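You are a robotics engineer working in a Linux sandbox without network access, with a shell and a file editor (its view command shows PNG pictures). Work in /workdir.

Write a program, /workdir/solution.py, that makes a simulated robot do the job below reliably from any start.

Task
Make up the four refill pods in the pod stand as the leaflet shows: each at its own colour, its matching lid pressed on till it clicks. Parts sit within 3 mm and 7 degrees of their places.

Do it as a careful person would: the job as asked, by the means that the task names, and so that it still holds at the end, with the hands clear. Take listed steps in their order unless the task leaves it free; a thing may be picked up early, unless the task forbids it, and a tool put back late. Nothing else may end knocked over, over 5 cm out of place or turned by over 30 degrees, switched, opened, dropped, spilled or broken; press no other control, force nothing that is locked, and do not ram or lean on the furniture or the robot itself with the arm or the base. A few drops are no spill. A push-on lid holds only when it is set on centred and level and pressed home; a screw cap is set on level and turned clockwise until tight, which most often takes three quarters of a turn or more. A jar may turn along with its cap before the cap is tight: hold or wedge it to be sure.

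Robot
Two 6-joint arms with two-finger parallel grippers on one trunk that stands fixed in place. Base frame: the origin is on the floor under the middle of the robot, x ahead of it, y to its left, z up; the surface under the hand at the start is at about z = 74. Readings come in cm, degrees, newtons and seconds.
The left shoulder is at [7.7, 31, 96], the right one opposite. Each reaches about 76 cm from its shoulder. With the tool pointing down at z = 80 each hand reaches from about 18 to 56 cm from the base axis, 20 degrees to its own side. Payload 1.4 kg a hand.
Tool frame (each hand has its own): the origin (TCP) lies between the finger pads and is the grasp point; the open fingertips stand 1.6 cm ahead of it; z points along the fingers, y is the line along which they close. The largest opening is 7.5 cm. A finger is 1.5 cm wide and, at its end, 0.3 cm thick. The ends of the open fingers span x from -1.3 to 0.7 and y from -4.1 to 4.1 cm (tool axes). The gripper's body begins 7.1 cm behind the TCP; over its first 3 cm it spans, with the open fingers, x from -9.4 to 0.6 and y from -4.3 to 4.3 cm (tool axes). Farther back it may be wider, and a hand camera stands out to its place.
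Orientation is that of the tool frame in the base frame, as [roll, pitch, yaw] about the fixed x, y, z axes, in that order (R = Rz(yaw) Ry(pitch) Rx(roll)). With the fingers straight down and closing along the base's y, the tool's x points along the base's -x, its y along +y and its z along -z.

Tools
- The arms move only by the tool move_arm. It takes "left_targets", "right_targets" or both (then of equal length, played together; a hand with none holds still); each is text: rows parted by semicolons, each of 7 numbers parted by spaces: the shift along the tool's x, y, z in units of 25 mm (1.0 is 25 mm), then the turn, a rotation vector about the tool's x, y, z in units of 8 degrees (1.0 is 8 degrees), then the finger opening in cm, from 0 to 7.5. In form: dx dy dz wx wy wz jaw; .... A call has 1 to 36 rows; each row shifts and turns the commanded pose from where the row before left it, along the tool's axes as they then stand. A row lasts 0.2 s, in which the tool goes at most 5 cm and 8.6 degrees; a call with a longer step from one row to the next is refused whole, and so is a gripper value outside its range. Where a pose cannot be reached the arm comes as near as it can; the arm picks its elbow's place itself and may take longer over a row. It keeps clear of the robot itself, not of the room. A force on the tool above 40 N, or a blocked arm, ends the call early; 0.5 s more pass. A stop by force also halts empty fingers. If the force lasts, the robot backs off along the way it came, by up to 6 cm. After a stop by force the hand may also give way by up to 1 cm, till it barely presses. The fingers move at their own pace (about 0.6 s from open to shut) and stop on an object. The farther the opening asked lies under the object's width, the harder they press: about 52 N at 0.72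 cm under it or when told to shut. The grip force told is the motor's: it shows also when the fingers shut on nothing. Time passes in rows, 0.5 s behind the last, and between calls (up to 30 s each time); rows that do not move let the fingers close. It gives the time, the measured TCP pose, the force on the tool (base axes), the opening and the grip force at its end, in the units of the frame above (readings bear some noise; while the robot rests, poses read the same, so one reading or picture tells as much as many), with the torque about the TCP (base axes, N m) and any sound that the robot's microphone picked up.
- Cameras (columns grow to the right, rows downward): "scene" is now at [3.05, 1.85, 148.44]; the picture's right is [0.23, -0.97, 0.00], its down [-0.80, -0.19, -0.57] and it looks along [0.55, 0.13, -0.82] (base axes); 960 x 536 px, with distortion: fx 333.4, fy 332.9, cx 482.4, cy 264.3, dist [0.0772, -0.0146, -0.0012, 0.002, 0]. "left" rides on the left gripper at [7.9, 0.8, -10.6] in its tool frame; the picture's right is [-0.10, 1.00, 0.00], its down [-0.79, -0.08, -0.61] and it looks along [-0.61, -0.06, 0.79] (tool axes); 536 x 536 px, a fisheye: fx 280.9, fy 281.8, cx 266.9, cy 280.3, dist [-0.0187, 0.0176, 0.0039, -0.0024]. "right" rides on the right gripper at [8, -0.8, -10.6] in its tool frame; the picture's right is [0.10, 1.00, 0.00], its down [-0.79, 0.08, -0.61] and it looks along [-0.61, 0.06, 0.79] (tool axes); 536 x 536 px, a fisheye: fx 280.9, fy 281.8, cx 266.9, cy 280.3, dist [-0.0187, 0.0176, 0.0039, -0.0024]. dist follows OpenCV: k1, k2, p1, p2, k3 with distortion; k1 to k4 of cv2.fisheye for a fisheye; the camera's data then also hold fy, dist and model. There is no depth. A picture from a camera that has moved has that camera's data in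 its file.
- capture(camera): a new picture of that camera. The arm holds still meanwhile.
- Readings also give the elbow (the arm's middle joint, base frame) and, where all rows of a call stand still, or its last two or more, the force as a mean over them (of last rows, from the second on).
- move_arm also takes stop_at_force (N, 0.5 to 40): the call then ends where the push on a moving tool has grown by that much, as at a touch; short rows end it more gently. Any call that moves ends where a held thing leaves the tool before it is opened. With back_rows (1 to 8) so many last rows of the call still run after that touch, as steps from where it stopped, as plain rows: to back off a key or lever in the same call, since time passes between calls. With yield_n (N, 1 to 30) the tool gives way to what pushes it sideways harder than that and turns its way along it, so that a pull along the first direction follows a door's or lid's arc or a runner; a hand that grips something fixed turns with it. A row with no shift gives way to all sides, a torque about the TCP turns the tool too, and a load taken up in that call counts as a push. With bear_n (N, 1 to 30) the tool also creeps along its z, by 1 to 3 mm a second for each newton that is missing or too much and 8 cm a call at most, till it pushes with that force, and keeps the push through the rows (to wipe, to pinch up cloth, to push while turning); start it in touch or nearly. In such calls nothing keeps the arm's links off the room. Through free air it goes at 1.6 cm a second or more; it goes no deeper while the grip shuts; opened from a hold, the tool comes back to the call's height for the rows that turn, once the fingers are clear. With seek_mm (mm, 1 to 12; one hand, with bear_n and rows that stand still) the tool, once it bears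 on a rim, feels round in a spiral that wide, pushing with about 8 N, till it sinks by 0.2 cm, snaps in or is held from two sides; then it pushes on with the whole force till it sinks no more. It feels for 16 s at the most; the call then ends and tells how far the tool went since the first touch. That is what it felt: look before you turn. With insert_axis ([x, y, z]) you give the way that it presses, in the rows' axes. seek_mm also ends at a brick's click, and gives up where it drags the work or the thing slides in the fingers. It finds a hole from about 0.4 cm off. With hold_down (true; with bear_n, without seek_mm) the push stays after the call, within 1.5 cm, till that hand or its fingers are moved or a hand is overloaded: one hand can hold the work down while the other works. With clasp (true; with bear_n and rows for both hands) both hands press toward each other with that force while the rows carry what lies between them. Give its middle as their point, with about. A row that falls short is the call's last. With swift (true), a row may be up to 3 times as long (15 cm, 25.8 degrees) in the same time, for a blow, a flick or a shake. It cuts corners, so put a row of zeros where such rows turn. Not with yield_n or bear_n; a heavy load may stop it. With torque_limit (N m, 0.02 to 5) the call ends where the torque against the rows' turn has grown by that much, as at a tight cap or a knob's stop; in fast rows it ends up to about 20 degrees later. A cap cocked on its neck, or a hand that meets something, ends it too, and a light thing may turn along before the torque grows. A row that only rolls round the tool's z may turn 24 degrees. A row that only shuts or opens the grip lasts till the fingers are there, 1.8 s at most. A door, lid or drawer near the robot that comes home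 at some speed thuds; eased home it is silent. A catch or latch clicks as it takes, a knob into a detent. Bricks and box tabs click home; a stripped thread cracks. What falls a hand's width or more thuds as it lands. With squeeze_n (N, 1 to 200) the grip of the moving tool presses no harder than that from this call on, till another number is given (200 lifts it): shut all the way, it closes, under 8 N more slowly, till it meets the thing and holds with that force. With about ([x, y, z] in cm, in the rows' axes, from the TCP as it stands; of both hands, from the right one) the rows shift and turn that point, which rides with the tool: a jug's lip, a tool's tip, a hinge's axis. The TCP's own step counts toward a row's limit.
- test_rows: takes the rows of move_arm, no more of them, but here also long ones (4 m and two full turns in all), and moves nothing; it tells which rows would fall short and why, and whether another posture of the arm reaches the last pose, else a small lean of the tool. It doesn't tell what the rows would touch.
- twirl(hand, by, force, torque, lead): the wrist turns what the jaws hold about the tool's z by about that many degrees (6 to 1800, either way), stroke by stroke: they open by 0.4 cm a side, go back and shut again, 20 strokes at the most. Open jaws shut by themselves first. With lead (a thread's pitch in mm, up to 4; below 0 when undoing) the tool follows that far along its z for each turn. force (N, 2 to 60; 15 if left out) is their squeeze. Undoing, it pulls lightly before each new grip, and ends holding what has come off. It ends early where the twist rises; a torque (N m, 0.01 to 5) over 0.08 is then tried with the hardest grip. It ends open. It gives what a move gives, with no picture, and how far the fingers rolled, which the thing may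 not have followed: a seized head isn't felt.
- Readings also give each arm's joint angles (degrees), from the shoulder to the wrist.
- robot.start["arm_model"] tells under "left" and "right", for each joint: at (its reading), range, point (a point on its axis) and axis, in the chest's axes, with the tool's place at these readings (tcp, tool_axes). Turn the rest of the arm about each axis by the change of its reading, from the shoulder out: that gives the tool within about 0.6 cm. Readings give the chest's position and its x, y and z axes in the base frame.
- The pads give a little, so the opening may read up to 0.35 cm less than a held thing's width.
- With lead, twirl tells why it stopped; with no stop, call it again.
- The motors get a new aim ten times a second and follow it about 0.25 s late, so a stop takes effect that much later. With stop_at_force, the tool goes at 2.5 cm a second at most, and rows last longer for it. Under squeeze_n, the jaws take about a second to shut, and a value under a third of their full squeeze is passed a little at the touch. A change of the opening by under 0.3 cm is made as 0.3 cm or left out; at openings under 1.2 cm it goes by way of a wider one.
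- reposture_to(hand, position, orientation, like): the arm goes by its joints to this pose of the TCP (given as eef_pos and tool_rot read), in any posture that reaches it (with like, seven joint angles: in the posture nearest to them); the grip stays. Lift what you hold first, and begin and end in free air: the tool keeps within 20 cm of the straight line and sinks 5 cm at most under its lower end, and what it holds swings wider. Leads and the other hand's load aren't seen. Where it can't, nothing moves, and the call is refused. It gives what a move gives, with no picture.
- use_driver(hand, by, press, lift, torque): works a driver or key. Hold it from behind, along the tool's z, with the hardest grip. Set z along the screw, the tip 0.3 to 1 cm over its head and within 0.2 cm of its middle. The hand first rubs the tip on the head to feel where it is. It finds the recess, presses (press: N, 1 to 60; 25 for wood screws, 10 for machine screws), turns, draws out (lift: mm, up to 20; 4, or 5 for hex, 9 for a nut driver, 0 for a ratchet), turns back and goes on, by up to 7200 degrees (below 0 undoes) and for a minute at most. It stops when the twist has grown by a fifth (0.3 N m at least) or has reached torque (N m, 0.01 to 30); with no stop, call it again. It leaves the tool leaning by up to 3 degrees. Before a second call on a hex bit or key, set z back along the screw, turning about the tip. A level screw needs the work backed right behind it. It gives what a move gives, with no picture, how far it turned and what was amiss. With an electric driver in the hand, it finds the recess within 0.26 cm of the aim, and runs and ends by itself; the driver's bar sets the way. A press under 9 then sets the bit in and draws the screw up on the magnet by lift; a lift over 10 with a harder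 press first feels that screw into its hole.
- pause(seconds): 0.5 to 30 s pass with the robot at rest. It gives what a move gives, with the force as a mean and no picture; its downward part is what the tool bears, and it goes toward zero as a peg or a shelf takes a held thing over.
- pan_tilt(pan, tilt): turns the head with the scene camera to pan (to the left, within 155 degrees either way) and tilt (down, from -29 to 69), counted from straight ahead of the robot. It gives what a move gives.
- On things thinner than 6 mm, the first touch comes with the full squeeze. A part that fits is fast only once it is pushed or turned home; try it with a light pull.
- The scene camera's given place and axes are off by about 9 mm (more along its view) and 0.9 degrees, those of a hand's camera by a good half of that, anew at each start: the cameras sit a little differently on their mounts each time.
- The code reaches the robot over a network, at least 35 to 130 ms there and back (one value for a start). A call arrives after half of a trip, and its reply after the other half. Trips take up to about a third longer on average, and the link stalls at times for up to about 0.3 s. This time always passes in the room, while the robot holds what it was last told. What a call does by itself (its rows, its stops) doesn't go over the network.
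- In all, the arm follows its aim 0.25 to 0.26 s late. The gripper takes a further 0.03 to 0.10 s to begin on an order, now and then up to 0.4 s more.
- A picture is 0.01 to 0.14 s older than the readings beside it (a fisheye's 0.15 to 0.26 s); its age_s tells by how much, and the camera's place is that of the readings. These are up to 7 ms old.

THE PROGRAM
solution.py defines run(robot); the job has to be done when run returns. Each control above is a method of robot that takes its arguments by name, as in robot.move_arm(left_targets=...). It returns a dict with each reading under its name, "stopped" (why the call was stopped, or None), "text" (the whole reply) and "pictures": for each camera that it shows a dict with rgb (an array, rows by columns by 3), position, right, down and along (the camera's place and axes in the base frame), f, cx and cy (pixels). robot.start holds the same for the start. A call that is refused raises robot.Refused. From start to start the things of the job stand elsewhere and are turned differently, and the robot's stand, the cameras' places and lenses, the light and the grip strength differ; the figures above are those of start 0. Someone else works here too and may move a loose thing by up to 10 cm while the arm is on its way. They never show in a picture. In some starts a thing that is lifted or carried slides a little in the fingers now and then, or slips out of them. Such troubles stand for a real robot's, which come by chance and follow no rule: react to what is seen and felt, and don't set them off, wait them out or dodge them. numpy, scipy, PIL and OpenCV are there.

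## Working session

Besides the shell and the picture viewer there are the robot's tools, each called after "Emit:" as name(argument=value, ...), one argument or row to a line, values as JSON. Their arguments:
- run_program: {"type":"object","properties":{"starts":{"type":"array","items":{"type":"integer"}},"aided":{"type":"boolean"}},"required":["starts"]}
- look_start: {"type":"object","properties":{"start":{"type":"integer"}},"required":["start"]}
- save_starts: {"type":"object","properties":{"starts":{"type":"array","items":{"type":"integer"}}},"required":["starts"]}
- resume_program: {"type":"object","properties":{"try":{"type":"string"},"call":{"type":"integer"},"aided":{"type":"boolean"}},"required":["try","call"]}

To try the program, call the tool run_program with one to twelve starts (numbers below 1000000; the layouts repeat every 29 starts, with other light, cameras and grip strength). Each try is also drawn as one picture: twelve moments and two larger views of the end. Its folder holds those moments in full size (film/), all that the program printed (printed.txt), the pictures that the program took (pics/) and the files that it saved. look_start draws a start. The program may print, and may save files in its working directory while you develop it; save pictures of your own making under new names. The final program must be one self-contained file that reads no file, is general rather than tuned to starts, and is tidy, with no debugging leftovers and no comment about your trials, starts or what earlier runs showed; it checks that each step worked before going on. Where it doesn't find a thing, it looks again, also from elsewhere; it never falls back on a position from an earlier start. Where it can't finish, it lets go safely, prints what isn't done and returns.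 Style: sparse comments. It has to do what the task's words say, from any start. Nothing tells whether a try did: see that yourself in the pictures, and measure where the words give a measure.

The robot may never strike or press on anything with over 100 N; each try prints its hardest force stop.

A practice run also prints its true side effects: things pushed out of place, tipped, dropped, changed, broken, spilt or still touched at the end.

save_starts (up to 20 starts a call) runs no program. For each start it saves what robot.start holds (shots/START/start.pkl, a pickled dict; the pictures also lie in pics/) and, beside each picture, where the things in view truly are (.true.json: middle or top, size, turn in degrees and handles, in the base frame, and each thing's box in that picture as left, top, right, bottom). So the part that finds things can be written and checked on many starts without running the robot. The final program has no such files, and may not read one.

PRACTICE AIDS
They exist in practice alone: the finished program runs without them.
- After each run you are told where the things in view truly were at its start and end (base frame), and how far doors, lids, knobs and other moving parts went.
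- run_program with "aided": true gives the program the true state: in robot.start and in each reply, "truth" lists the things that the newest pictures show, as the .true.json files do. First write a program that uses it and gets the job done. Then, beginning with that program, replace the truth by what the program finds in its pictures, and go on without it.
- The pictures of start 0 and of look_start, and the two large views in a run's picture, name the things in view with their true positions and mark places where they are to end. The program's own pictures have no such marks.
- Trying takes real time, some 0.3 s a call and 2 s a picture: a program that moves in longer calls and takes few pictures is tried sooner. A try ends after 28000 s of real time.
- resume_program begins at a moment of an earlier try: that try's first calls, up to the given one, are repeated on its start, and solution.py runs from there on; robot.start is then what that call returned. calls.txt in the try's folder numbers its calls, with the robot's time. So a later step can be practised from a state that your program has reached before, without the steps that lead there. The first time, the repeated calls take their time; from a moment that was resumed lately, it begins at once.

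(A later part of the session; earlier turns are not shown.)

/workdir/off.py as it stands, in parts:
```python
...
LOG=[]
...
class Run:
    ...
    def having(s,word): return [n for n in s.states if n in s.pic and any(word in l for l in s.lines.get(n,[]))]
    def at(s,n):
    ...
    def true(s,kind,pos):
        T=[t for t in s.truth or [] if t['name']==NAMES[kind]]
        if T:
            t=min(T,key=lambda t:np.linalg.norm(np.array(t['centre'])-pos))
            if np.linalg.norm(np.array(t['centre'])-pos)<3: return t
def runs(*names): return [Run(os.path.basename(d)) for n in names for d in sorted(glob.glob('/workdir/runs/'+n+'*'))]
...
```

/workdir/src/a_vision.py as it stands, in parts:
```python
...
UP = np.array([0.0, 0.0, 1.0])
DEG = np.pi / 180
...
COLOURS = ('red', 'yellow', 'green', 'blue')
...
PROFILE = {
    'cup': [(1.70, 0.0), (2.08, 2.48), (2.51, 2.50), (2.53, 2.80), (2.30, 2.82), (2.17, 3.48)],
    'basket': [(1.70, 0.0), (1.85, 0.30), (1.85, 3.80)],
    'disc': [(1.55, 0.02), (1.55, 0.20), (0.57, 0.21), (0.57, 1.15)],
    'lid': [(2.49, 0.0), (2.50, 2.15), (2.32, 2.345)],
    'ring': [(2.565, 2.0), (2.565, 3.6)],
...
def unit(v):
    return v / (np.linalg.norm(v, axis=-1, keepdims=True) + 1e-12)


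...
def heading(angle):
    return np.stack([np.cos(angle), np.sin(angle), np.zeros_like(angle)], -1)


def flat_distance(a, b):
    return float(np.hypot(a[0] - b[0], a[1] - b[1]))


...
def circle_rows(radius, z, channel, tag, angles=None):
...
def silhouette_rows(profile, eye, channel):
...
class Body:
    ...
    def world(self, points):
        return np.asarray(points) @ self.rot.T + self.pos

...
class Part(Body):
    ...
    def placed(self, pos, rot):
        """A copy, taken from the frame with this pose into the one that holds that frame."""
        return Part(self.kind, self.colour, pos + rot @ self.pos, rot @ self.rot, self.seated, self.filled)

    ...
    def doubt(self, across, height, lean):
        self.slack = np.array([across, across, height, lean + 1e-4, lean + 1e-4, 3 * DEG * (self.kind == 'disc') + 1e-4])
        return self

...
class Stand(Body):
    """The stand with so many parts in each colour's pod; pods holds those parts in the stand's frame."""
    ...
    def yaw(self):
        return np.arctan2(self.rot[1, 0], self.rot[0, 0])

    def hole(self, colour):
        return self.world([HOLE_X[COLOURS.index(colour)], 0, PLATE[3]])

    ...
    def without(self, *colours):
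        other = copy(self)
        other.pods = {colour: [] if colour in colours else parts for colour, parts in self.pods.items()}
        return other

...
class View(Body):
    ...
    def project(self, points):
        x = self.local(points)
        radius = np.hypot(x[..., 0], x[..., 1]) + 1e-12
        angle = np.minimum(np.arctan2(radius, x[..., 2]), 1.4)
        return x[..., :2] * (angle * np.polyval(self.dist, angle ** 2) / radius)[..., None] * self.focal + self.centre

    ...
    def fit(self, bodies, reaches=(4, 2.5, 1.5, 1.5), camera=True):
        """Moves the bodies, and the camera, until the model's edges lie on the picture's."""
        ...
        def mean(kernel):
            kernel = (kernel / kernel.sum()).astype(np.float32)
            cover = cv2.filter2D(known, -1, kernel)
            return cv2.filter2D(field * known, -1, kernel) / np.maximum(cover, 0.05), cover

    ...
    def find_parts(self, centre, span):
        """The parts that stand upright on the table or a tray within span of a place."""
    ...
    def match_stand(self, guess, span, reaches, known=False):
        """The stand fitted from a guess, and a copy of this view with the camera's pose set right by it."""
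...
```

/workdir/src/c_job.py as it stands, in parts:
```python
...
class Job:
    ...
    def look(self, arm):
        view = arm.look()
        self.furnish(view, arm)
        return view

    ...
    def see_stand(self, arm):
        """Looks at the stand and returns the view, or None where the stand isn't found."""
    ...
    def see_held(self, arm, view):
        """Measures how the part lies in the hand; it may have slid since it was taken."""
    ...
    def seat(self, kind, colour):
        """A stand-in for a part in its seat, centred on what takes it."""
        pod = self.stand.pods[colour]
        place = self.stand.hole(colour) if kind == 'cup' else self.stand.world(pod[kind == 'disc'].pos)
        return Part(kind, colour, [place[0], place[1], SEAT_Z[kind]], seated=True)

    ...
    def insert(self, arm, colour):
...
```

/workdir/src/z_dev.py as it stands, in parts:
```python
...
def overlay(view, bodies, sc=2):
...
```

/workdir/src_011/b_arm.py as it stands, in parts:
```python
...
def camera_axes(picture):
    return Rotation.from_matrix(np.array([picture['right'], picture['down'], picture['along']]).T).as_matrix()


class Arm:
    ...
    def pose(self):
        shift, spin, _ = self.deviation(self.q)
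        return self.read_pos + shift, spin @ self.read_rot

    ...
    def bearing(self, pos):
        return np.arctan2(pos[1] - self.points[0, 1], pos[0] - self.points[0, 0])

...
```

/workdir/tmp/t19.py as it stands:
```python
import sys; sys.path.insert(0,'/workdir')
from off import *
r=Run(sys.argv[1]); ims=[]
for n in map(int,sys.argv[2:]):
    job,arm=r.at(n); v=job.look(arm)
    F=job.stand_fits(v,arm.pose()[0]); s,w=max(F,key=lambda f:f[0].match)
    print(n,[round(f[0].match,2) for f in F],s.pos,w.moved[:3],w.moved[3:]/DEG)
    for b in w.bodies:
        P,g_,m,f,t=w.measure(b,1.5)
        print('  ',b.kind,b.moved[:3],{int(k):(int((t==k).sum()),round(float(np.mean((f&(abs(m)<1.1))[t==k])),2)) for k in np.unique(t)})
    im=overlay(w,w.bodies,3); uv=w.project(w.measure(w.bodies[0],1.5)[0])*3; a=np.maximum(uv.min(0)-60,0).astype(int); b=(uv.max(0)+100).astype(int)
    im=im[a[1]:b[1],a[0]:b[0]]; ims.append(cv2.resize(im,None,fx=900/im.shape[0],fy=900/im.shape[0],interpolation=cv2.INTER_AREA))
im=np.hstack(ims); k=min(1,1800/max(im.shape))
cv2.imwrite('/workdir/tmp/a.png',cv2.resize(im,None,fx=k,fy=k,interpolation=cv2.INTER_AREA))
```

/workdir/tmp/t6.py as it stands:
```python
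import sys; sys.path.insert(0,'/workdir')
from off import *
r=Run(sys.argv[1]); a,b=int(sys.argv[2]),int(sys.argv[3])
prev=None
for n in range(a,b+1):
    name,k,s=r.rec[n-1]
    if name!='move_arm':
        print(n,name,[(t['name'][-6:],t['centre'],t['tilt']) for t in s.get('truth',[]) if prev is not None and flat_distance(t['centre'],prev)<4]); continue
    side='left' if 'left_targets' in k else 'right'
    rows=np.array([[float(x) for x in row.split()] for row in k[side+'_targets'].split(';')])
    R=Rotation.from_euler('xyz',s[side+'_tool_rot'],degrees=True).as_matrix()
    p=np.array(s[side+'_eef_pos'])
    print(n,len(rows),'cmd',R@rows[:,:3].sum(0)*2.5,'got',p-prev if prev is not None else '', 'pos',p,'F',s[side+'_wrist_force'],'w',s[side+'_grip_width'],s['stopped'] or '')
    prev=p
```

View /workdir/tmp/a.png

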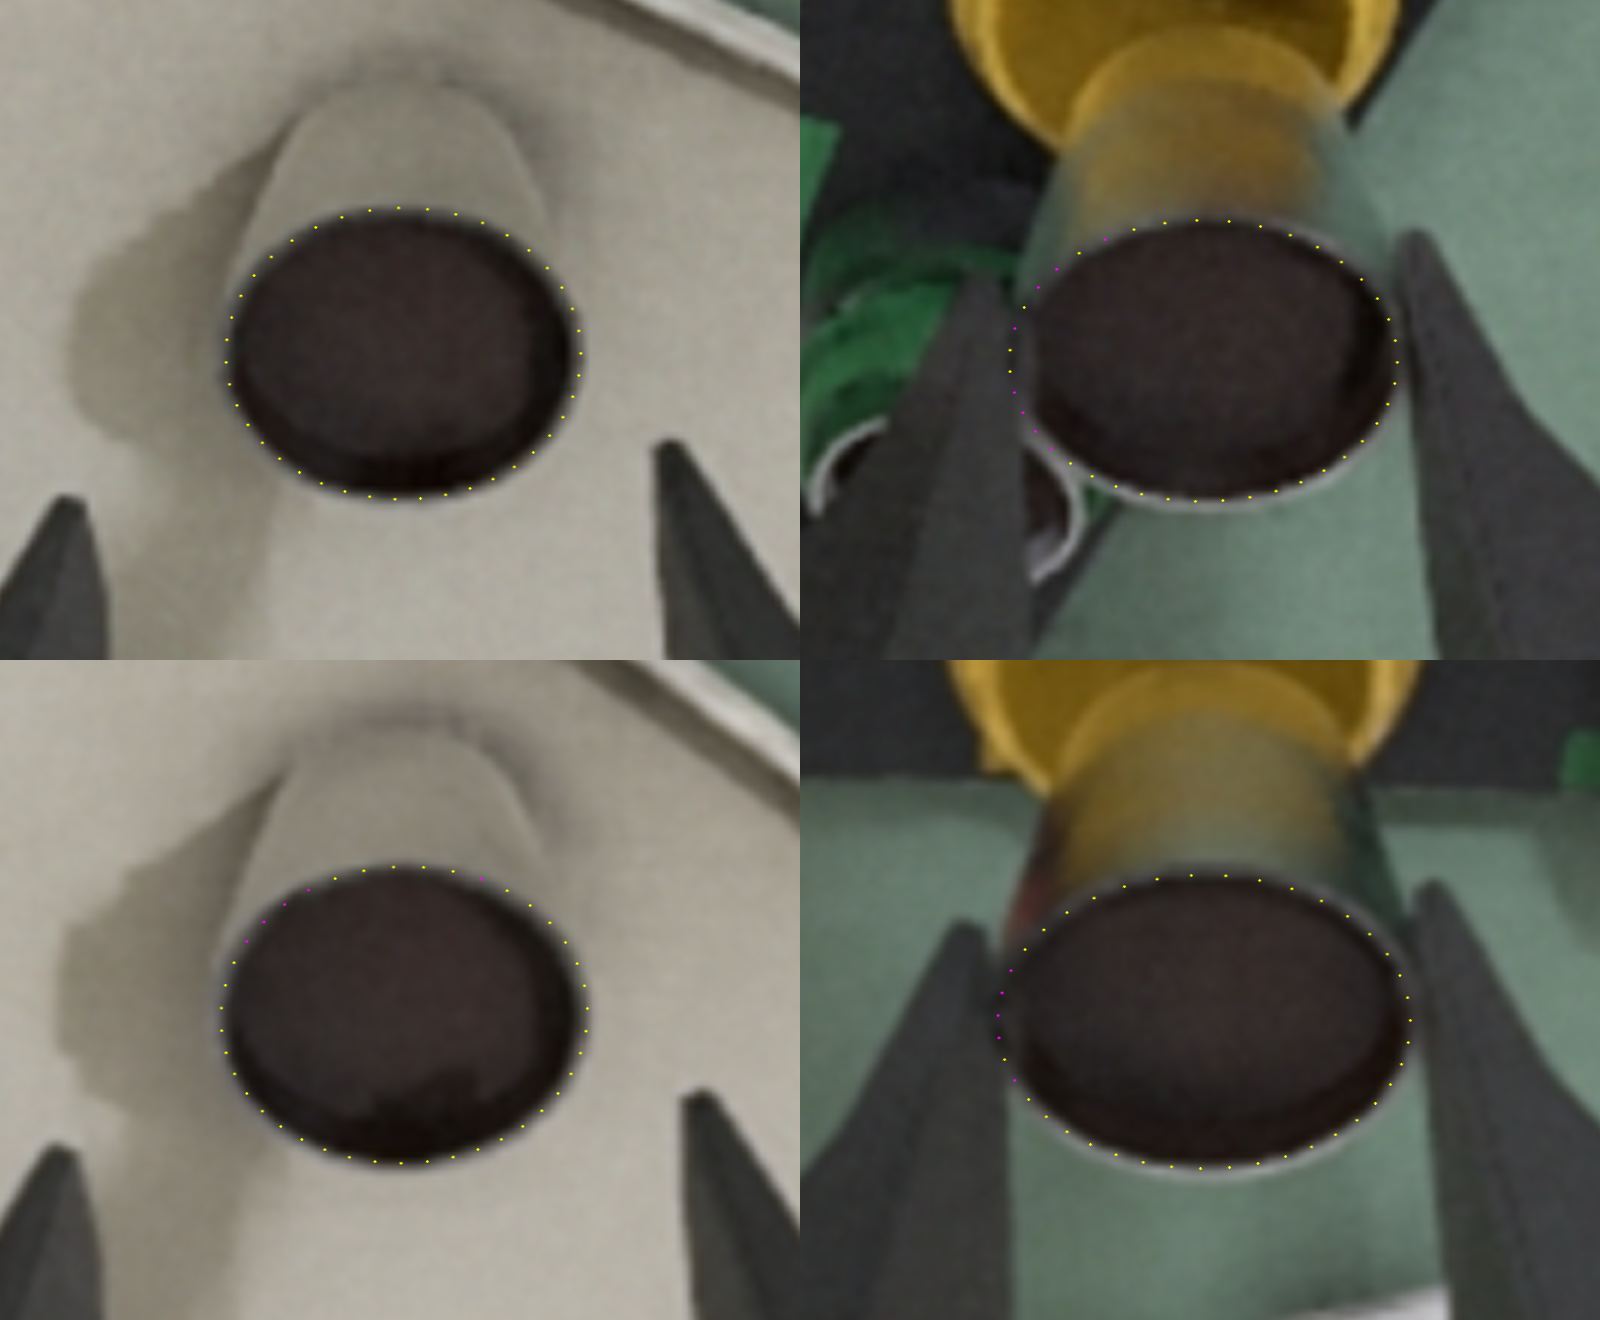

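```bash
cd /workdir && cat > tmp/t23.py <<'EOF'
# true motion of a held part relative to the read hand pose, between consecutive replies that carry truth
import sys; sys.path.insert(0,'/workdir')
from off import *
for r in runs(*sys.argv[1:]):
    for n in r.having('held'):
        job,arm=r.at(n)
        L=[l for l in r.lines[n] if ' held ' in l]
        if len(L)>1:
            m=[float(l.split(' m ')[1].split()[0]) for l in L]
            if m[1]>m[0]+.15 and m[1]>.6:
                h=arm.held.placed(*arm.pose()); out=heading(arm.bearing(h.pos)); mv=np.array([float(x) for x in L[1].split('moved [')[1].split(']')[0].split()])
                print(r.name,n,h.kind,m,'moved out/side/up',np.array([mv@out,mv@np.cross(UP,out),mv[2]]),L[1].split('lean')[1].split('m')[0],L[1].split('TRUE')[1].strip(),'est z',L[1].split('[')[1].split(']')[0].split()[2])
EOF
python3 tmp/t23.py 009 010 011 | cut -c1-200
```

```text
009_start16 64 basket [0.24, 0.98] moved out/side/up [ 0.47 -0.    0.24]  [-0.64  0.31]  [50.1, 3.9] [80.8, 84.7] tilt 0 est z 80.84
009_start16 356 lid [0.65, 0.88] moved out/side/up [ 0.39 -0.01 -0.3 ]  [-5.73  1.19]  [48.9, 27.1] [81.5, 83.9] tilt 1 est z 81.37
009_start4 39 cup [0.16, 0.65] moved out/side/up [ 0.26 -0.02 -0.77]  [-1.32  0.54]  [40.2, 8.1] [77.9, 81.4] tilt 1 est z 77.66
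010_start0 287 lid [0.68, 0.91] moved out/side/up [0.3  0.02 0.1 ]  [-0.06 -0.27]  [31.8, 7.8] [78.9, 81.4] tilt 1 est z 79.12
010_start25 68 basket [0.1, 0.93] moved out/side/up [ 0.2  -0.02  0.34]  [-1.1  -0.38]  [57.7, 20.5] [81.0, 84.9] tilt 1 est z 81.18
011_start11 289 lid [0.62, 0.94] moved out/side/up [ 0.04  0.02 -0.33]  [ 1.04 -0.11]  [47.0, 19.1] [81.3, 83.9] tilt 2 est z 81.54
011_start11 296 lid [0.35, 0.87] moved out/side/up [-0.06 -0.01 -0.02]  [ 8.56 -3.28]  [47.1, 19.3] [81.2, 84.7] tilt 10 est z 81.91
011_start12 257 lid [0.73, 0.96] moved out/side/up [ 0.2   0.03 -0.29]  [-0.28 -0.88]  [43.5, -14.7] [74.4, 76.7] tilt 0 est z 78.98
011_start12 376 lid [0.48, 0.86] moved out/side/up [ 0.41 -0.02 -0.1 ]  [-1.83  1.  ]  [41.9, 23.6] [81.6, 84.0] tilt 1 est z 81.57
011_start14 240 lid [0.26, 0.91] moved out/side/up [ 0.32 -0.    0.13]  [-0.65 -0.37]  [43.5, -9.7] [74.4, 76.7] tilt 0 est z 79.07
011_start14 276 lid [0.11, 0.85] moved out/side/up [ 0.44 -0.02  0.32]  [-2.    0.57]  [50.7, 23.1] [82.1, 84.5] tilt 1 est z 82.1
011_start14 336 lid [0.26, 0.91] moved out/side/up [0.4  0.   0.03]  [-1.09 -0.18]  [42.0, 9.0] [81.6, 84.1] tilt 1 est z 81.67
011_start17 72 basket [0.37, 0.93] moved out/side/up [ 0.18 -0.04  0.33]  [-0.35 -0.35]  [55.4, 9.9] [80.7, 84.6] tilt 1 est z 80.78
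011_start17 261 lid [0.65, 0.81] moved out/side/up [ 0.23 -0.04 -0.25]  [-1.91  1.01]  [55.6, 10.3] [81.5, 83.9] tilt 0 est z 81.47
011_start18 104 basket [0.15, 0.93] moved out/side/up [-0.06  0.02 -0.44]  [ 0.38 -0.54]  [39.9, 18.0] [79.8, 83.7] tilt 0 est z 80.07
011_start19 99 basket [0.2, 0.95] moved out/side/up [ 0.22 -0.01  0.22]  [-0.34 -0.41]  [41.1, 22.0] [80.8, 84.7] tilt 1 est z 80.89
011_start19 320 lid [0.77, 0.95] moved out/side/up [ 0.39  0.02 -0.04]  [ 0.16 -1.49]  [32.7, 8.1] [78.8, 81.2] tilt 0 est z 79.1
011_start8 250 lid [0.64, 0.86] moved out/side/up [ 0.28 -0.02 -0.3 ]  [-1.76  1.12]  [56.1, -12.1] [74.4, 76.7] tilt 0 est z 81.76
011_start8 275 lid [0.21, 0.84] moved out/side/up [ 0.05 -0.02 -0.81]  [-1.4  -1.09]  [31.7, 8.1] [77.9, 80.3] tilt 1 est z 78.19
```

```bash
cd /workdir && cat > tmp/t24.py <<'EOF'
import sys; sys.path.insert(0,'/workdir')
from off import *
cases=[]
for r in runs(*sys.argv[1:]):
    for n in r.states:
        if n not in r.pic: continue
        L=''.join(r.lines.get(n,[]))
        if 'held basket' in L and ' stand ' in L:
            job,arm=r.at(n); v=job.see_stand(arm); h=v.held; t=r.true('basket',h.world(UP*2))
            if t: 
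                z=np.mean(t['foot_top_z'])-1.9; ray=h.world(UP*3.8)-v.pos; job.see_held(arm,v); h=v.held
                ray=h.world(UP*3.8)-v.pos; h.pos=h.pos+ray*(z-h.pos[2])/ray[2]; cases.append(('held',v,h.pos.copy(),h.rot.copy()))
        elif ' parts ' in L and 'basket' in L and 'PLAN' in ''.join(sum([r.lines.get(k,[]) for k in (n-2,n-3)],[])) and any('PLAN left basket' in l for k in (n-2,n-3) for l in r.lines.get(k,[])):
            job,arm=r.at(n); v=job.look(arm); F=[p for p in v.find_parts(arm.pose()[0],6) if p.kind=='basket']
            if F:
                h=min(F,key=lambda p:flat_distance(p.pos,arm.pose()[0])); ray=h.world(UP*3.8)-v.pos; v.occluders=[]
                cases.append(('loose',v,h.pos+ray*(74.4-h.pos[2])/ray[2],np.eye(3)))
le=Part.local_edges
def variant(rad,ch,foot):
    def f(self,eye):
        e=le(self,eye)
        if rad: e=np.vstack([e,circle_rows(rad,3.8,ch,21)])
        if foot:
            s=silhouette_rows(PROFILE['basket'],eye,np.zeros(3)); e=np.vstack([e,s[s[:,12]!=2]])
        return e
    return f
def trial(name):
    out={}
    for what,v,pos,rot in cases:
      for d in (0,.3,-.3):
        ray=unit(pos+3.8*UP-v.pos); p=Part('basket',None,pos-d*ray,rot.copy()).doubt(.4,.4,1*DEG); v.held=p if what=='held' else None
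        v.occluders=[o for o in v.occluders if o.kind=='stand']
        v.fit([p],(3,2,1.5,1.5),camera=False); out.setdefault((what,d),[]).append((p.pos[2]-pos[2],p.match))
    print(name,' | '.join('%s %.1f: %.2f sd %.2f m %.2f'%(*k,np.mean(np.array(a)[:,0]),np.std(np.array(a)[:,0]),np.mean(np.array(a)[:,1])) for k,a in sorted(out.items())),flush=True)
print(len(cases))
for rad,ch,foot in ((0,0,0),(1.86,0,0),(1.88,0,0),(1.86,0,1),(0,0,1)):
    Part.local_edges=variant(rad,np.zeros(3)+ch,foot); trial((rad,ch,foot))
EOF
python3 tmp/t24.py 011_start12 011_start14 011_start15 011_start17 011_start5 011_start6 011_start8
```

```text
57
(0, 0, 0) held -0.3: 0.12 sd 0.09 m 0.87 | held 0.0: 0.14 sd 0.10 m 0.87 | held 0.3: 0.16 sd 0.10 m 0.88 | loose -0.3: 0.22 sd 0.17 m 0.95 | loose 0.0: 0.24 sd 0.17 m 0.96 | loose 0.3: 0.26 sd 0.18 m 0.96
(1.86, 0, 0) held -0.3: -0.30 sd 0.15 m 0.50 | held 0.0: -0.08 sd 0.16 m 0.54 | held 0.3: 0.08 sd 0.12 m 0.59 | loose -0.3: -0.56 sd 0.23 m 0.45 | loose 0.0: -0.23 sd 0.18 m 0.45 | loose 0.3: 0.06 sd 0.13 m 0.52
(1.88, 0, 0) held -0.3: -0.31 sd 0.18 m 0.51 | held 0.0: -0.05 sd 0.15 m 0.57 | held 0.3: 0.11 sd 0.13 m 0.63 | loose -0.3: -0.77 sd 0.23 m 0.47 | loose 0.0: -0.30 sd 0.29 m 0.50 | loose 0.3: 0.06 sd 0.18 m 0.54
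(1.86, 0, 1) held -0.3: -0.46 sd 0.14 m 0.41 | held 0.0: -0.14 sd 0.13 m 0.38 | held 0.3: 0.03 sd 0.11 m 0.42 | loose -0.3: -0.56 sd 0.25 m 0.38 | loose 0.0: -0.36 sd 0.26 m 0.38 | loose 0.3: -0.13 sd 0.22 m 0.40
(0, 0, 1) held -0.3: -0.04 sd 0.18 m 0.50 | held 0.0: 0.08 sd 0.10 m 0.48 | held 0.3: 0.11 sd 0.09 m 0.47 | loose -0.3: 0.16 sd 0.15 m 0.54 | loose 0.0: 0.20 sd 0.14 m 0.54 | loose 0.3: 0.22 sd 0.16 m 0.54
```

```bash
cd /workdir && cat > tmp/t22.py <<'EOF'
import sys; sys.path.insert(0,'/workdir')
from off import *
ims=[]; A=sys.argv[1:]
for name,n in zip(A[::2],map(int,A[1::2])):
    r=Run(name); job,arm=r.at(n); LOG.clear()
    v=job.see_stand(arm); job.see_held(arm,v); print('\n'.join(LOG)); c=min(COLOURS,key=lambda c:flat_distance(job.stand.hole(c),v.held.pos))
    print('seat',job.seat('lid',c).pos,'hole',job.stand.hole(c),r.true('cup',job.stand.hole(c)+2*UP))
    b=v.held; pod=[p.placed(job.stand.pos,job.stand.rot) for p in job.stand.pods[c][:2]]; v.occluders=[job.stand.without(c)]+pod+[b]
    c=v.project(b.world(-UP*.7)); im=overlay(v,v.occluders,4); im=cv2.copyMakeBorder(im,500,500,500,500,0); x,y=(c*4+500).astype(int); ims.append(im[y-480:y+480,x-300:x+300])
cv2.imwrite('/workdir/tmp/a.png',np.hstack(ims))
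EOF
python3 tmp/t22.py 011_start19 257 011_start14 336 011_start11 289 | cut -c1-200
```

```text
#257 stand [46.   21.53 73.98] -9.93 m 0.86 97 moved [0.11 0.   0.34] [ 0.02 -0.13  0.09]
#257 held blue lid [58.4  19.17 82.07] lean [-1.29  0.74] m 0.71 80 moved [ 0.09 -0.03 -0.16] TRUE [56.6, 19.3] [81.7, 84.2] tilt 1
#257 held blue lid [58.56 19.13 81.96] lean [-2.04  1.09] m 0.81 80 moved [ 0.23 -0.05 -0.27] TRUE [56.6, 19.3] [81.7, 84.2] tilt 1
seat [57.53 19.51 78.88] hole [57.53 19.51 75.91] {'name': 'pod cup', 'centre': [56.2, 19.4, 77.7], 'size': [5.1, 5.1, 3.5], 'yaw': -52.0, 'tilt': 0, 'foot_top_z': [76.0, 79.5]}
#336 stand [48.23 18.96 73.99] 61.76 m 0.74 58 moved [-0.28 -0.09  0.07] [-0.25  0.17  0.49]
#336 held red lid [41.76  8.68 81.88] lean [-0.51 -0.22] m 0.26 77 moved [0.01 0.07 0.14] TRUE [42.0, 9.0] [81.6, 84.1] tilt 1
#336 held red lid [42.03  8.9  81.76] lean [-0.64 -0.01] m 0.91 77 moved [0.27 0.29 0.03] TRUE [42.0, 9.0] [81.6, 84.1] tilt 1
seat [42.69  8.65 78.88] hole [42.69  8.65 75.92] {'name': 'pod cup', 'centre': [42.9, 9.0, 77.7], 'size': [5.1, 5.1, 3.5], 'yaw': -51.0, 'tilt': 0, 'foot_top_z': [76.0, 79.5]}
#289 stand [44.01 19.62 74.  ] 168.86 m 0.94 123 moved [0.03 0.01 0.06] [-0.06 -0.09 -0.  ]
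#289 held yellow lid [47.62 18.74 81.73] lean [-0.46  0.36] m 0.62 78 moved [-0.09  0.05 -0.13] TRUE [47.0, 19.1] [81.3, 83.9] tilt 2
#289 held yellow lid [47.73 18.71 81.53] lean [ 0.99 -0.09] m 0.94 79 moved [ 0.04  0.01 -0.33] TRUE [47.0, 19.1] [81.3, 83.9] tilt 2
seat [47.84 18.86 78.88] hole [47.84 18.86 75.93] {'name': 'pod cup', 'centre': [46.8, 19.3, 77.7], 'size': [5.1, 5.1, 3.5], 'yaw': -56.0, 'tilt': 0, 'foot_top_z': [76.0, 79.5]}
```

View /workdir/tmp/a.png

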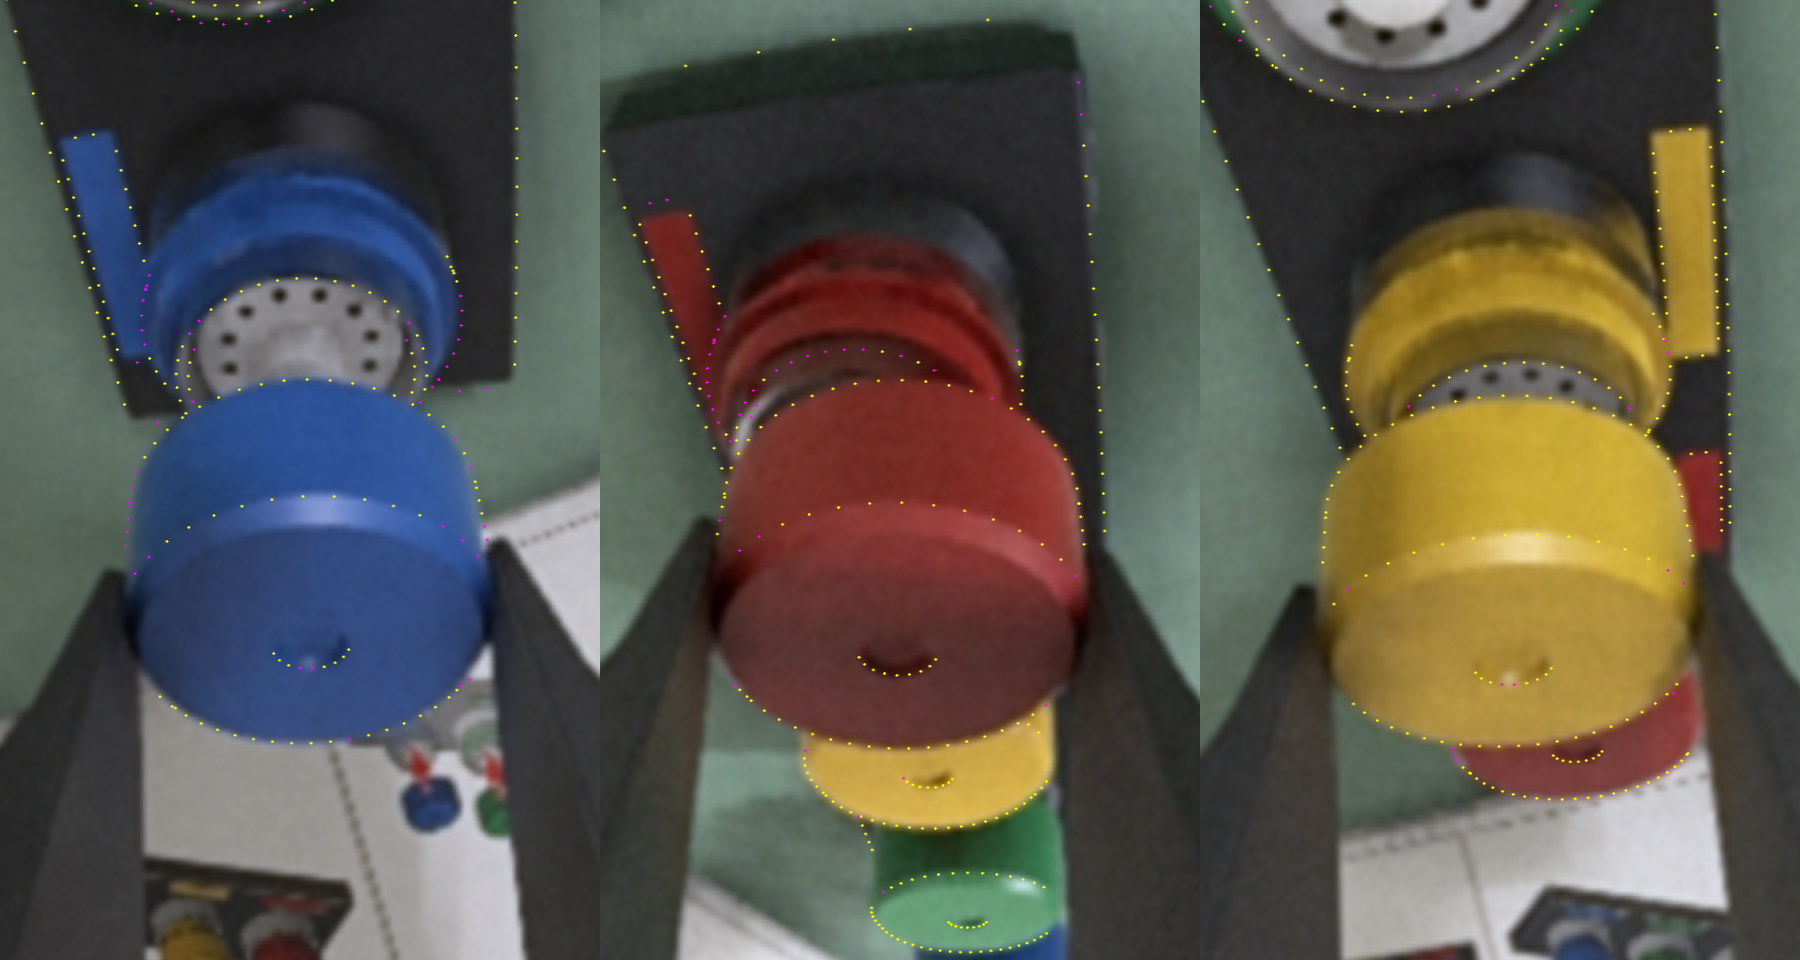

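```bash
cd /workdir && grep -E "^#(25[0-9]|26[0-6]) " runs/011_start19/debug.txt | cut -c1-190; python3 tmp/t6.py 011_start19 255 262 | cut -c1-250; grep -E "^#(33[0-7]) " runs/011_start14/debug.txt | cut -c1-190;  python3 tmp/t19.py 011_start14 336;  python3 tmp/t19.py 011_start19 257
```

```text
#250 parts left moved [-0.   -0.01 -0.07] [ 0.15  0.18 -0.  ] | blue lid 33.9 -0.6 74.24 m0.96
#252 parts left moved [ 0.01 -0.01 -0.07] [0.21 0.13 0.  ] | blue lid 34.1 -0.5 74.23 m0.96
#253 settle [ 0.02 -0.03  0.14] F [-0.3  0.3  0.3] w 6.46
#254 settle [ 0.   -0.04  0.01] F [0.  0.3 0.9] w 6.46
#255 grip 4.83 13.2
#257 stand [46.02 21.5  73.97] -9.96 m 0.67 190 moved [ 0.05 -0.01  0.28] [-0.07  0.12 -0.01]
#257 held blue lid [58.33 19.15 82.01] lean [-1.04  0.84] m 0.71 80 moved [ 0.09 -0.03 -0.16] TRUE [56.6, 19.3] [81.7, 84.2] tilt 1
#257 held blue lid [58.48 19.12 81.89] lean [-1.79  1.19] m 0.81 80 moved [ 0.23 -0.06 -0.27] TRUE [56.6, 19.3] [81.7, 84.2] tilt 1
#257 pod blue cup [57.5  19.47 76.  ] lean [ 0.04 -0.02] m 0.43 23 moved [-0.03 -0.01 -0.01] TRUE [56.2, 19.4] [76.0, 79.5] tilt 0
#257 pod basket [57.46 19.45 76.31] lean [ 0.04 -0.01] m 0.62 50 moved [ 0. -0. -0.] TRUE [56.2, 19.5] [76.3, 80.1] tilt 0
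#259 stand [46.41 21.45 73.99] -9.86 m 0.79 175 moved [-0.04  0.    0.05] [-0.08 -0.14 -0.  ]
#259 held blue lid [57.32 19.58 81.09] lean [ 0.06 -0.15] m 0.86 80 moved [-0.06  0.02  0.06] TRUE [51.1, -7.1] [74.4, 76.7] tilt 0
#259 pod blue cup [57.88 19.45 76.03] lean [ 0.03 -0.01] m 0.62 13 moved [-0.05  0.01 -0.  ] TRUE [56.2, 19.4] [76.0, 79.5] tilt 0
#259 pod basket [57.85 19.42 76.33] lean [ 0.03 -0.01] m 0.0 0 moved [0. 0. 0.] TRUE [56.2, 19.5] [76.3, 80.1] tilt 0
#261 stand [46.55 21.45 74.  ] -10.04 m 0.76 187 moved [-0.01  0.   -0.01] [-0.08 -0.09  0.01]
#261 held blue lid [57.96 19.43 81.86] lean [0.18 0.12] m 0.91 80 moved [-0.04  0.02  0.03] TRUE [51.1, -7.1] [74.4, 76.7] tilt 0
#261 pod blue cup [58.02 19.38 76.04] lean [ 0.02 -0.01] m 0.55 20 moved [-0.04 -0.03 -0.  ] TRUE [56.2, 19.4] [76.0, 79.5] tilt 0
#261 pod basket [58.04 19.38 76.35] lean [ 0.02 -0.01] m 0.52 27 moved [ 0.06 -0.01  0.  ] TRUE [56.2, 19.5] [76.3, 80.1] tilt 0
#262 settle [-0.01 -0.01  0.18] F [-0.4 -0.2  0.7] w 5.06
#263 settle [ 0.12  0.09 -0.21] F [ 3.1 -1.4  2.4] w 5.06
#265 settle [ 0.09 -0.04  0.26] F [ 1.2 -0.5  9.5] w 5.06
255 2 cmd [0. 0. 0.] got  pos [32.61  1.1  76.76] F [0.0, -0.1, 0.8] w 4.83 
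256 15 cmd [15.47 25.16  7.35] got [23.81 18.4   7.77] pos [56.42 19.5  84.53] F [0.1, -0.5, 0.1] w 4.83 
257 capture [('r disc', [56.1, 19.5, 80.1], 0), ('od cup', [56.2, 19.4, 77.7], 0), ('basket', [56.2, 19.5, 78.2], 0), ('od lid', [56.6, 19.3, 82.9], 1)]
258 2 cmd [-0.78  0.27 -0.34] got [-0.93  0.32 -0.78] pos [55.49 19.82 83.75] F [4.3, 0.0, -0.2] w 5.06 
259 capture [('r disc', [56.1, 19.5, 80.1], 0), ('od cup', [56.2, 19.4, 77.7], 0), ('basket', [56.2, 19.5, 78.2], 0)]
260 2 cmd [ 0.64 -0.13  0.51] got [ 0.7  -0.12  0.73] pos [56.19 19.7  84.48] F [0.6, 0.2, 0.7] w 5.06 
261 capture [('r disc', [56.1, 19.5, 80.1], 0), ('od cup', [56.2, 19.4, 77.7], 0), ('basket', [56.2, 19.5, 78.2], 0)]
262 3 cmd [ 0.06 -0.02 -1.52] got [ 0.07 -0.01 -1.37] pos [56.26 19.69 83.11] F [-0.4, -0.2, 0.7] w 5.06 
#331 parts right moved [ 0.05  0.03 -0.06] [ 0.15  0.14 -0.05] | red lid 43.1 -25.0 74.48 m0.87
#332 settle [ 0.13 -0.02  0.03] F [-0.1  0.6  1.1] w 6.53
#333 settle [ 0.01 -0.06 -0.01] F [-0.4 -0.3  1.3] w 6.53
#334 grip 4.82 12.8
#336 stand [48.37 18.99 74.  ] 61.16 m 0.7 150 moved [-0.28 -0.02 -0.03] [-0.09 -0.28  0.46]
#336 held red lid [41.79  8.77 81.78] lean [-0.96 -0.39] m 0.26 77 moved [0.01 0.07 0.14] TRUE [42.0, 9.0] [81.6, 84.1] tilt 1
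#336 held red lid [42.05  8.98 81.67] lean [-1.09 -0.18] m 0.91 77 moved [0.27 0.29 0.03] TRUE [42.0, 9.0] [81.6, 84.1] tilt 1
#336 pod red cup [42.76  8.77 76.03] lean [-0.01 -0.03] m 0.28 18 moved [ 0.04 -0.03  0.  ] TRUE [42.9, 9.0] [76.0, 79.5] tilt 0
#336 pod basket [42.91  8.88 76.33] lean [-0.01 -0.03] m 0.79 19 moved [0.01 0.12 0.01] TRUE [43.0, 9.0] [76.3, 80.1] tilt 0
336 [np.float64(0.57), np.float64(0.66), np.float64(0.74)] [48.23 18.96 73.99] [-0.28 -0.09  0.07] [-0.25  0.17  0.49]
   stand [ 0.65 -0.04 -0.01] {30: (19, 0.89), 40: (39, 0.97)}
   cup [ 0.01 -0.02 -0.  ] {2: (5, 0.6), 3: (10, 0.3), 12: (2, 0.5)}
   basket [0.01 0.08 0.  ] {21: (5, 0.2)}
   lid [0.03 0.01 0.01] {1: (10, 1.0), 2: (20, 1.0), 10: (6, 0.67), 24: (3, 0.67), 25: (9, 0.89)}
   lid [-0.08 -0.13 -0.02] {0: (3, 0.0), 1: (5, 1.0), 2: (21, 1.0), 10: (8, 1.0), 24: (14, 0.93), 25: (9, 1.0)}
   lid [0.04 0.06 0.01] {0: (1, 1.0), 1: (2, 1.0), 10: (8, 1.0), 24: (13, 0.69)}
257 [np.float64(0.3), np.float64(0.86)] [46.   21.53 73.98] [0.11 0.   0.34] [ 0.02 -0.13  0.09]
   stand [-0.5   0.06 -0.02] {30: (41, 0.95), 40: (56, 0.98)}
   cup [0. 0. 0.] {}
   basket [0. 0. 0.] {}
   cup [0. 0. 0.] {}
   basket [0. 0. 0.] {}
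   cup [ 0.03  0.02 -0.  ] {3: (35, 0.74)}
   basket [ 0.09 -0.   -0.01] {20: (27, 1.0), 21: (44, 1.0)}
   cup [-0.14  0.01 -0.01] {2: (4, 0.5), 3: (18, 0.67), 12: (2, 0.5)}
   basket [ 0.01 -0.02  0.  ] {20: (7, 0.71), 21: (23, 0.91)}
```

```bash
cd /workdir && cat > tmp/t25.py <<'EOF'
import sys; sys.path.insert(0,'/workdir')
from off import *
rows=[]
for r in runs(*sys.argv[1:]):
    for n in r.pic:
        if n<2 or r.rec[n-2][0]!='move_arm': continue
        k,s=r.rec[n-2][1:]; c=r.rec[n-1][2]; side=r.rec[n-1][1]['camera']
        if side+'_targets' not in k: continue
        job,arm=r.at(n) if n in r.states else (None,None)
        if arm is None: continue
        p=c['pictures'][side]; R=camera_axes(p)@arm.given_lens[1].T; pos=p['position']-R@arm.given_lens[0]
        d=pos-np.array(s[side+'_eef_pos']); rows.append((np.linalg.norm(d),r.name,n,d,len(k[side+'_targets'].split(';')),p.get('age_s'),c.get('time'),s.get('time'),flat_distance(pos,arm.points[0])))
rows.sort(key=lambda x:-x[0])
for x in rows[:14]: print(*x[1:])
print(np.percentile([x[0] for x in rows],[50,75,90,95,99]),[x for x in rows if x[1]=='011_start19' and x[2]==257], c.keys(), p.keys())
EOF
python3 tmp/t25.py 011
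```

```text
011_start19 66 [ 0.19 -0.04  0.14] 14 0.171 None 114.5 51.60644488680433
011_start19 257 [-0.07  0.03 -0.15] 15 0.167 None 434.5 51.44001257438078
011_start2 259 [-0.1  -0.07 -0.09] 12 0.181 None 480.6 55.470885552905514
011_start18 312 [0.1  0.03 0.07] 9 0.232 None 529.4 33.864433257645416
011_start11 359 [-0.07 -0.07 -0.07] 12 0.192 None 657.1 39.61080617603868
011_start18 99 [0.09 0.04 0.06] 3 0.202 None 164.7 45.80233521426213
011_start9 233 [ 0.01 -0.11 -0.01] 4 0.202 None 382.1 53.449402584475116
011_start19 259 [-0.02  0.06 -0.09] 2 0.183 None 437.8 50.50664818826594
011_start12 329 [-0.06 -0.08  0.04] 15 0.243 None 543.4 45.66335389649557
011_start14 66 [ 0.05 -0.09  0.  ] 22 0.161 None 111.0 57.74098914721177
011_start11 178 [ 0.01  0.07 -0.07] 10 0.205 None 303.0 40.150250842695485
011_start6 199 [-0.05  0.08 -0.03] 5 0.241 None 340.7 32.761264674833
011_start2 2 [0.02 0.08 0.04] 12 0.162 None 4.7 38.39645329606608
011_start9 222 [-0.08 -0.04 -0.04] 2 0.199 None 369.6 53.5256740151009
[0.04 0.05 0.07 0.08 0.1 ] [(np.float64(0.1676522381139796), '011_start19', 257, array([-0.07,  0.03, -0.15]), 15, 0.167, None, 434.5, 51.44001257438078)] dict_keys(['stopped', 'text', 'taken', 'truth', 'pictures']) dict_keys(['position', 'right', 'down', 'along', 'f', 'cx', 'cy', 'fy', 'dist', 'model', 'age_s'])
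```

```bash
cd /workdir && cat > tmp/t26.py <<'EOF'
import sys; sys.path.insert(0,'/workdir')
from off import *
r=Run('011_start14'); job,arm=r.at(336); v=job.look(arm)
print(np.sqrt(np.diag(v.cov))/[1,1,1,DEG,DEG,DEG], job.stand.pos)
ims=[]
for loose in (0,1):
  if loose: v.cov=v.cov+np.diag([.3]*3+[1*DEG]*3)**2
  for d in (0,.4,.8):
    g=Stand(job.stand.pos+[.65,0,0]+d*job.stand.rot[:,0],job.stand.yaw(),job.counts); g.slack[[0,1,5]]=.4,.4,1.5*DEG
    s,w=v.match_stand(g,0,(9,7,5),True); print(d,round(s.match,2),s.pos,s.yaw()/DEG,w.moved[:3],w.moved[3:]/DEG,[(b.kind,round(b.match,2),b.seen) for b in w.bodies], s.hole('red')-w.pos)
    if d==.4: ims.append(overlay(w,w.bodies,3)[150:1050,500:1150])
cv2.imwrite('/workdir/tmp/a.png',np.hstack(ims))
EOF
python3 tmp/t26.py
```

```text
[0.28 0.26 0.07 0.23 0.23 0.68] [47.59 18.99 74.  ]
0 0.73 [48.5  19.06 73.99] 61.56889404488464 [-0.05  0.04  0.06] [-0.32  0.16  0.31] [('stand', np.float64(0.93), 58), ('cup', np.float64(0.31), 16), ('basket', np.float64(0.0), 5), ('lid', np.float64(0.83), 48), ('lid', np.float64(0.93), 60), ('lid', np.float64(0.78), 23)] [  7.93   8.67 -16.65]
0.4 0.78 [48.54 19.13 73.99] 61.64180679073457 [0.   0.1  0.06] [-0.33  0.16  0.38] [('stand', np.float64(0.93), 58), ('cup', np.float64(0.27), 15), ('basket', 0.0, 0), ('lid', np.float64(0.8), 51), ('lid', np.float64(0.93), 60), ('lid', np.float64(0.78), 23)] [  7.92   8.68 -16.65]
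0.8 0.77 [48.6  19.24 73.99] 61.649243800279656 [0.06 0.21 0.06] [-0.33  0.16  0.38] [('stand', np.float64(0.93), 57), ('cup', np.float64(0.27), 15), ('basket', 0.0, 0), ('lid', np.float64(0.77), 53), ('lid', np.float64(0.93), 60), ('lid', np.float64(0.78), 23)] [  7.92   8.68 -16.65]
0 0.81 [48.22 18.94 73.99] 61.77660502183556 [-0.23 -0.14  0.14] [-0.16  0.63  0.45] [('stand', np.float64(0.95), 56), ('cup', np.float64(0.47), 17), ('basket', np.float64(1.0), 3), ('lid', np.float64(0.8), 50), ('lid', np.float64(0.92), 60), ('lid', np.float64(0.83), 24)] [  7.79   8.75 -16.75]
0.4 0.77 [48.45 19.27 73.99] 61.74482110383526 [-0.06  0.27  0.12] [-0.61  0.34  0.34] [('stand', np.float64(0.94), 52), ('cup', np.float64(0.47), 15), ('basket', 0.0, 0), ('lid', np.float64(0.76), 55), ('lid', np.float64(0.92), 60), ('lid', np.float64(0.83), 24)] [  7.89   8.6  -16.76]
0.8 0.75 [48.56 19.41 74.  ] 62.02561062554436 [0.09 0.38 0.13] [-0.65  0.27  0.62] [('stand', np.float64(0.96), 57), ('cup', np.float64(0.09), 11), ('basket', 0.0, 0), ('lid', np.float64(0.71), 56), ('lid', np.float64(0.92), 60), ('lid', np.float64(0.83), 24)] [  7.87   8.63 -16.77]
```

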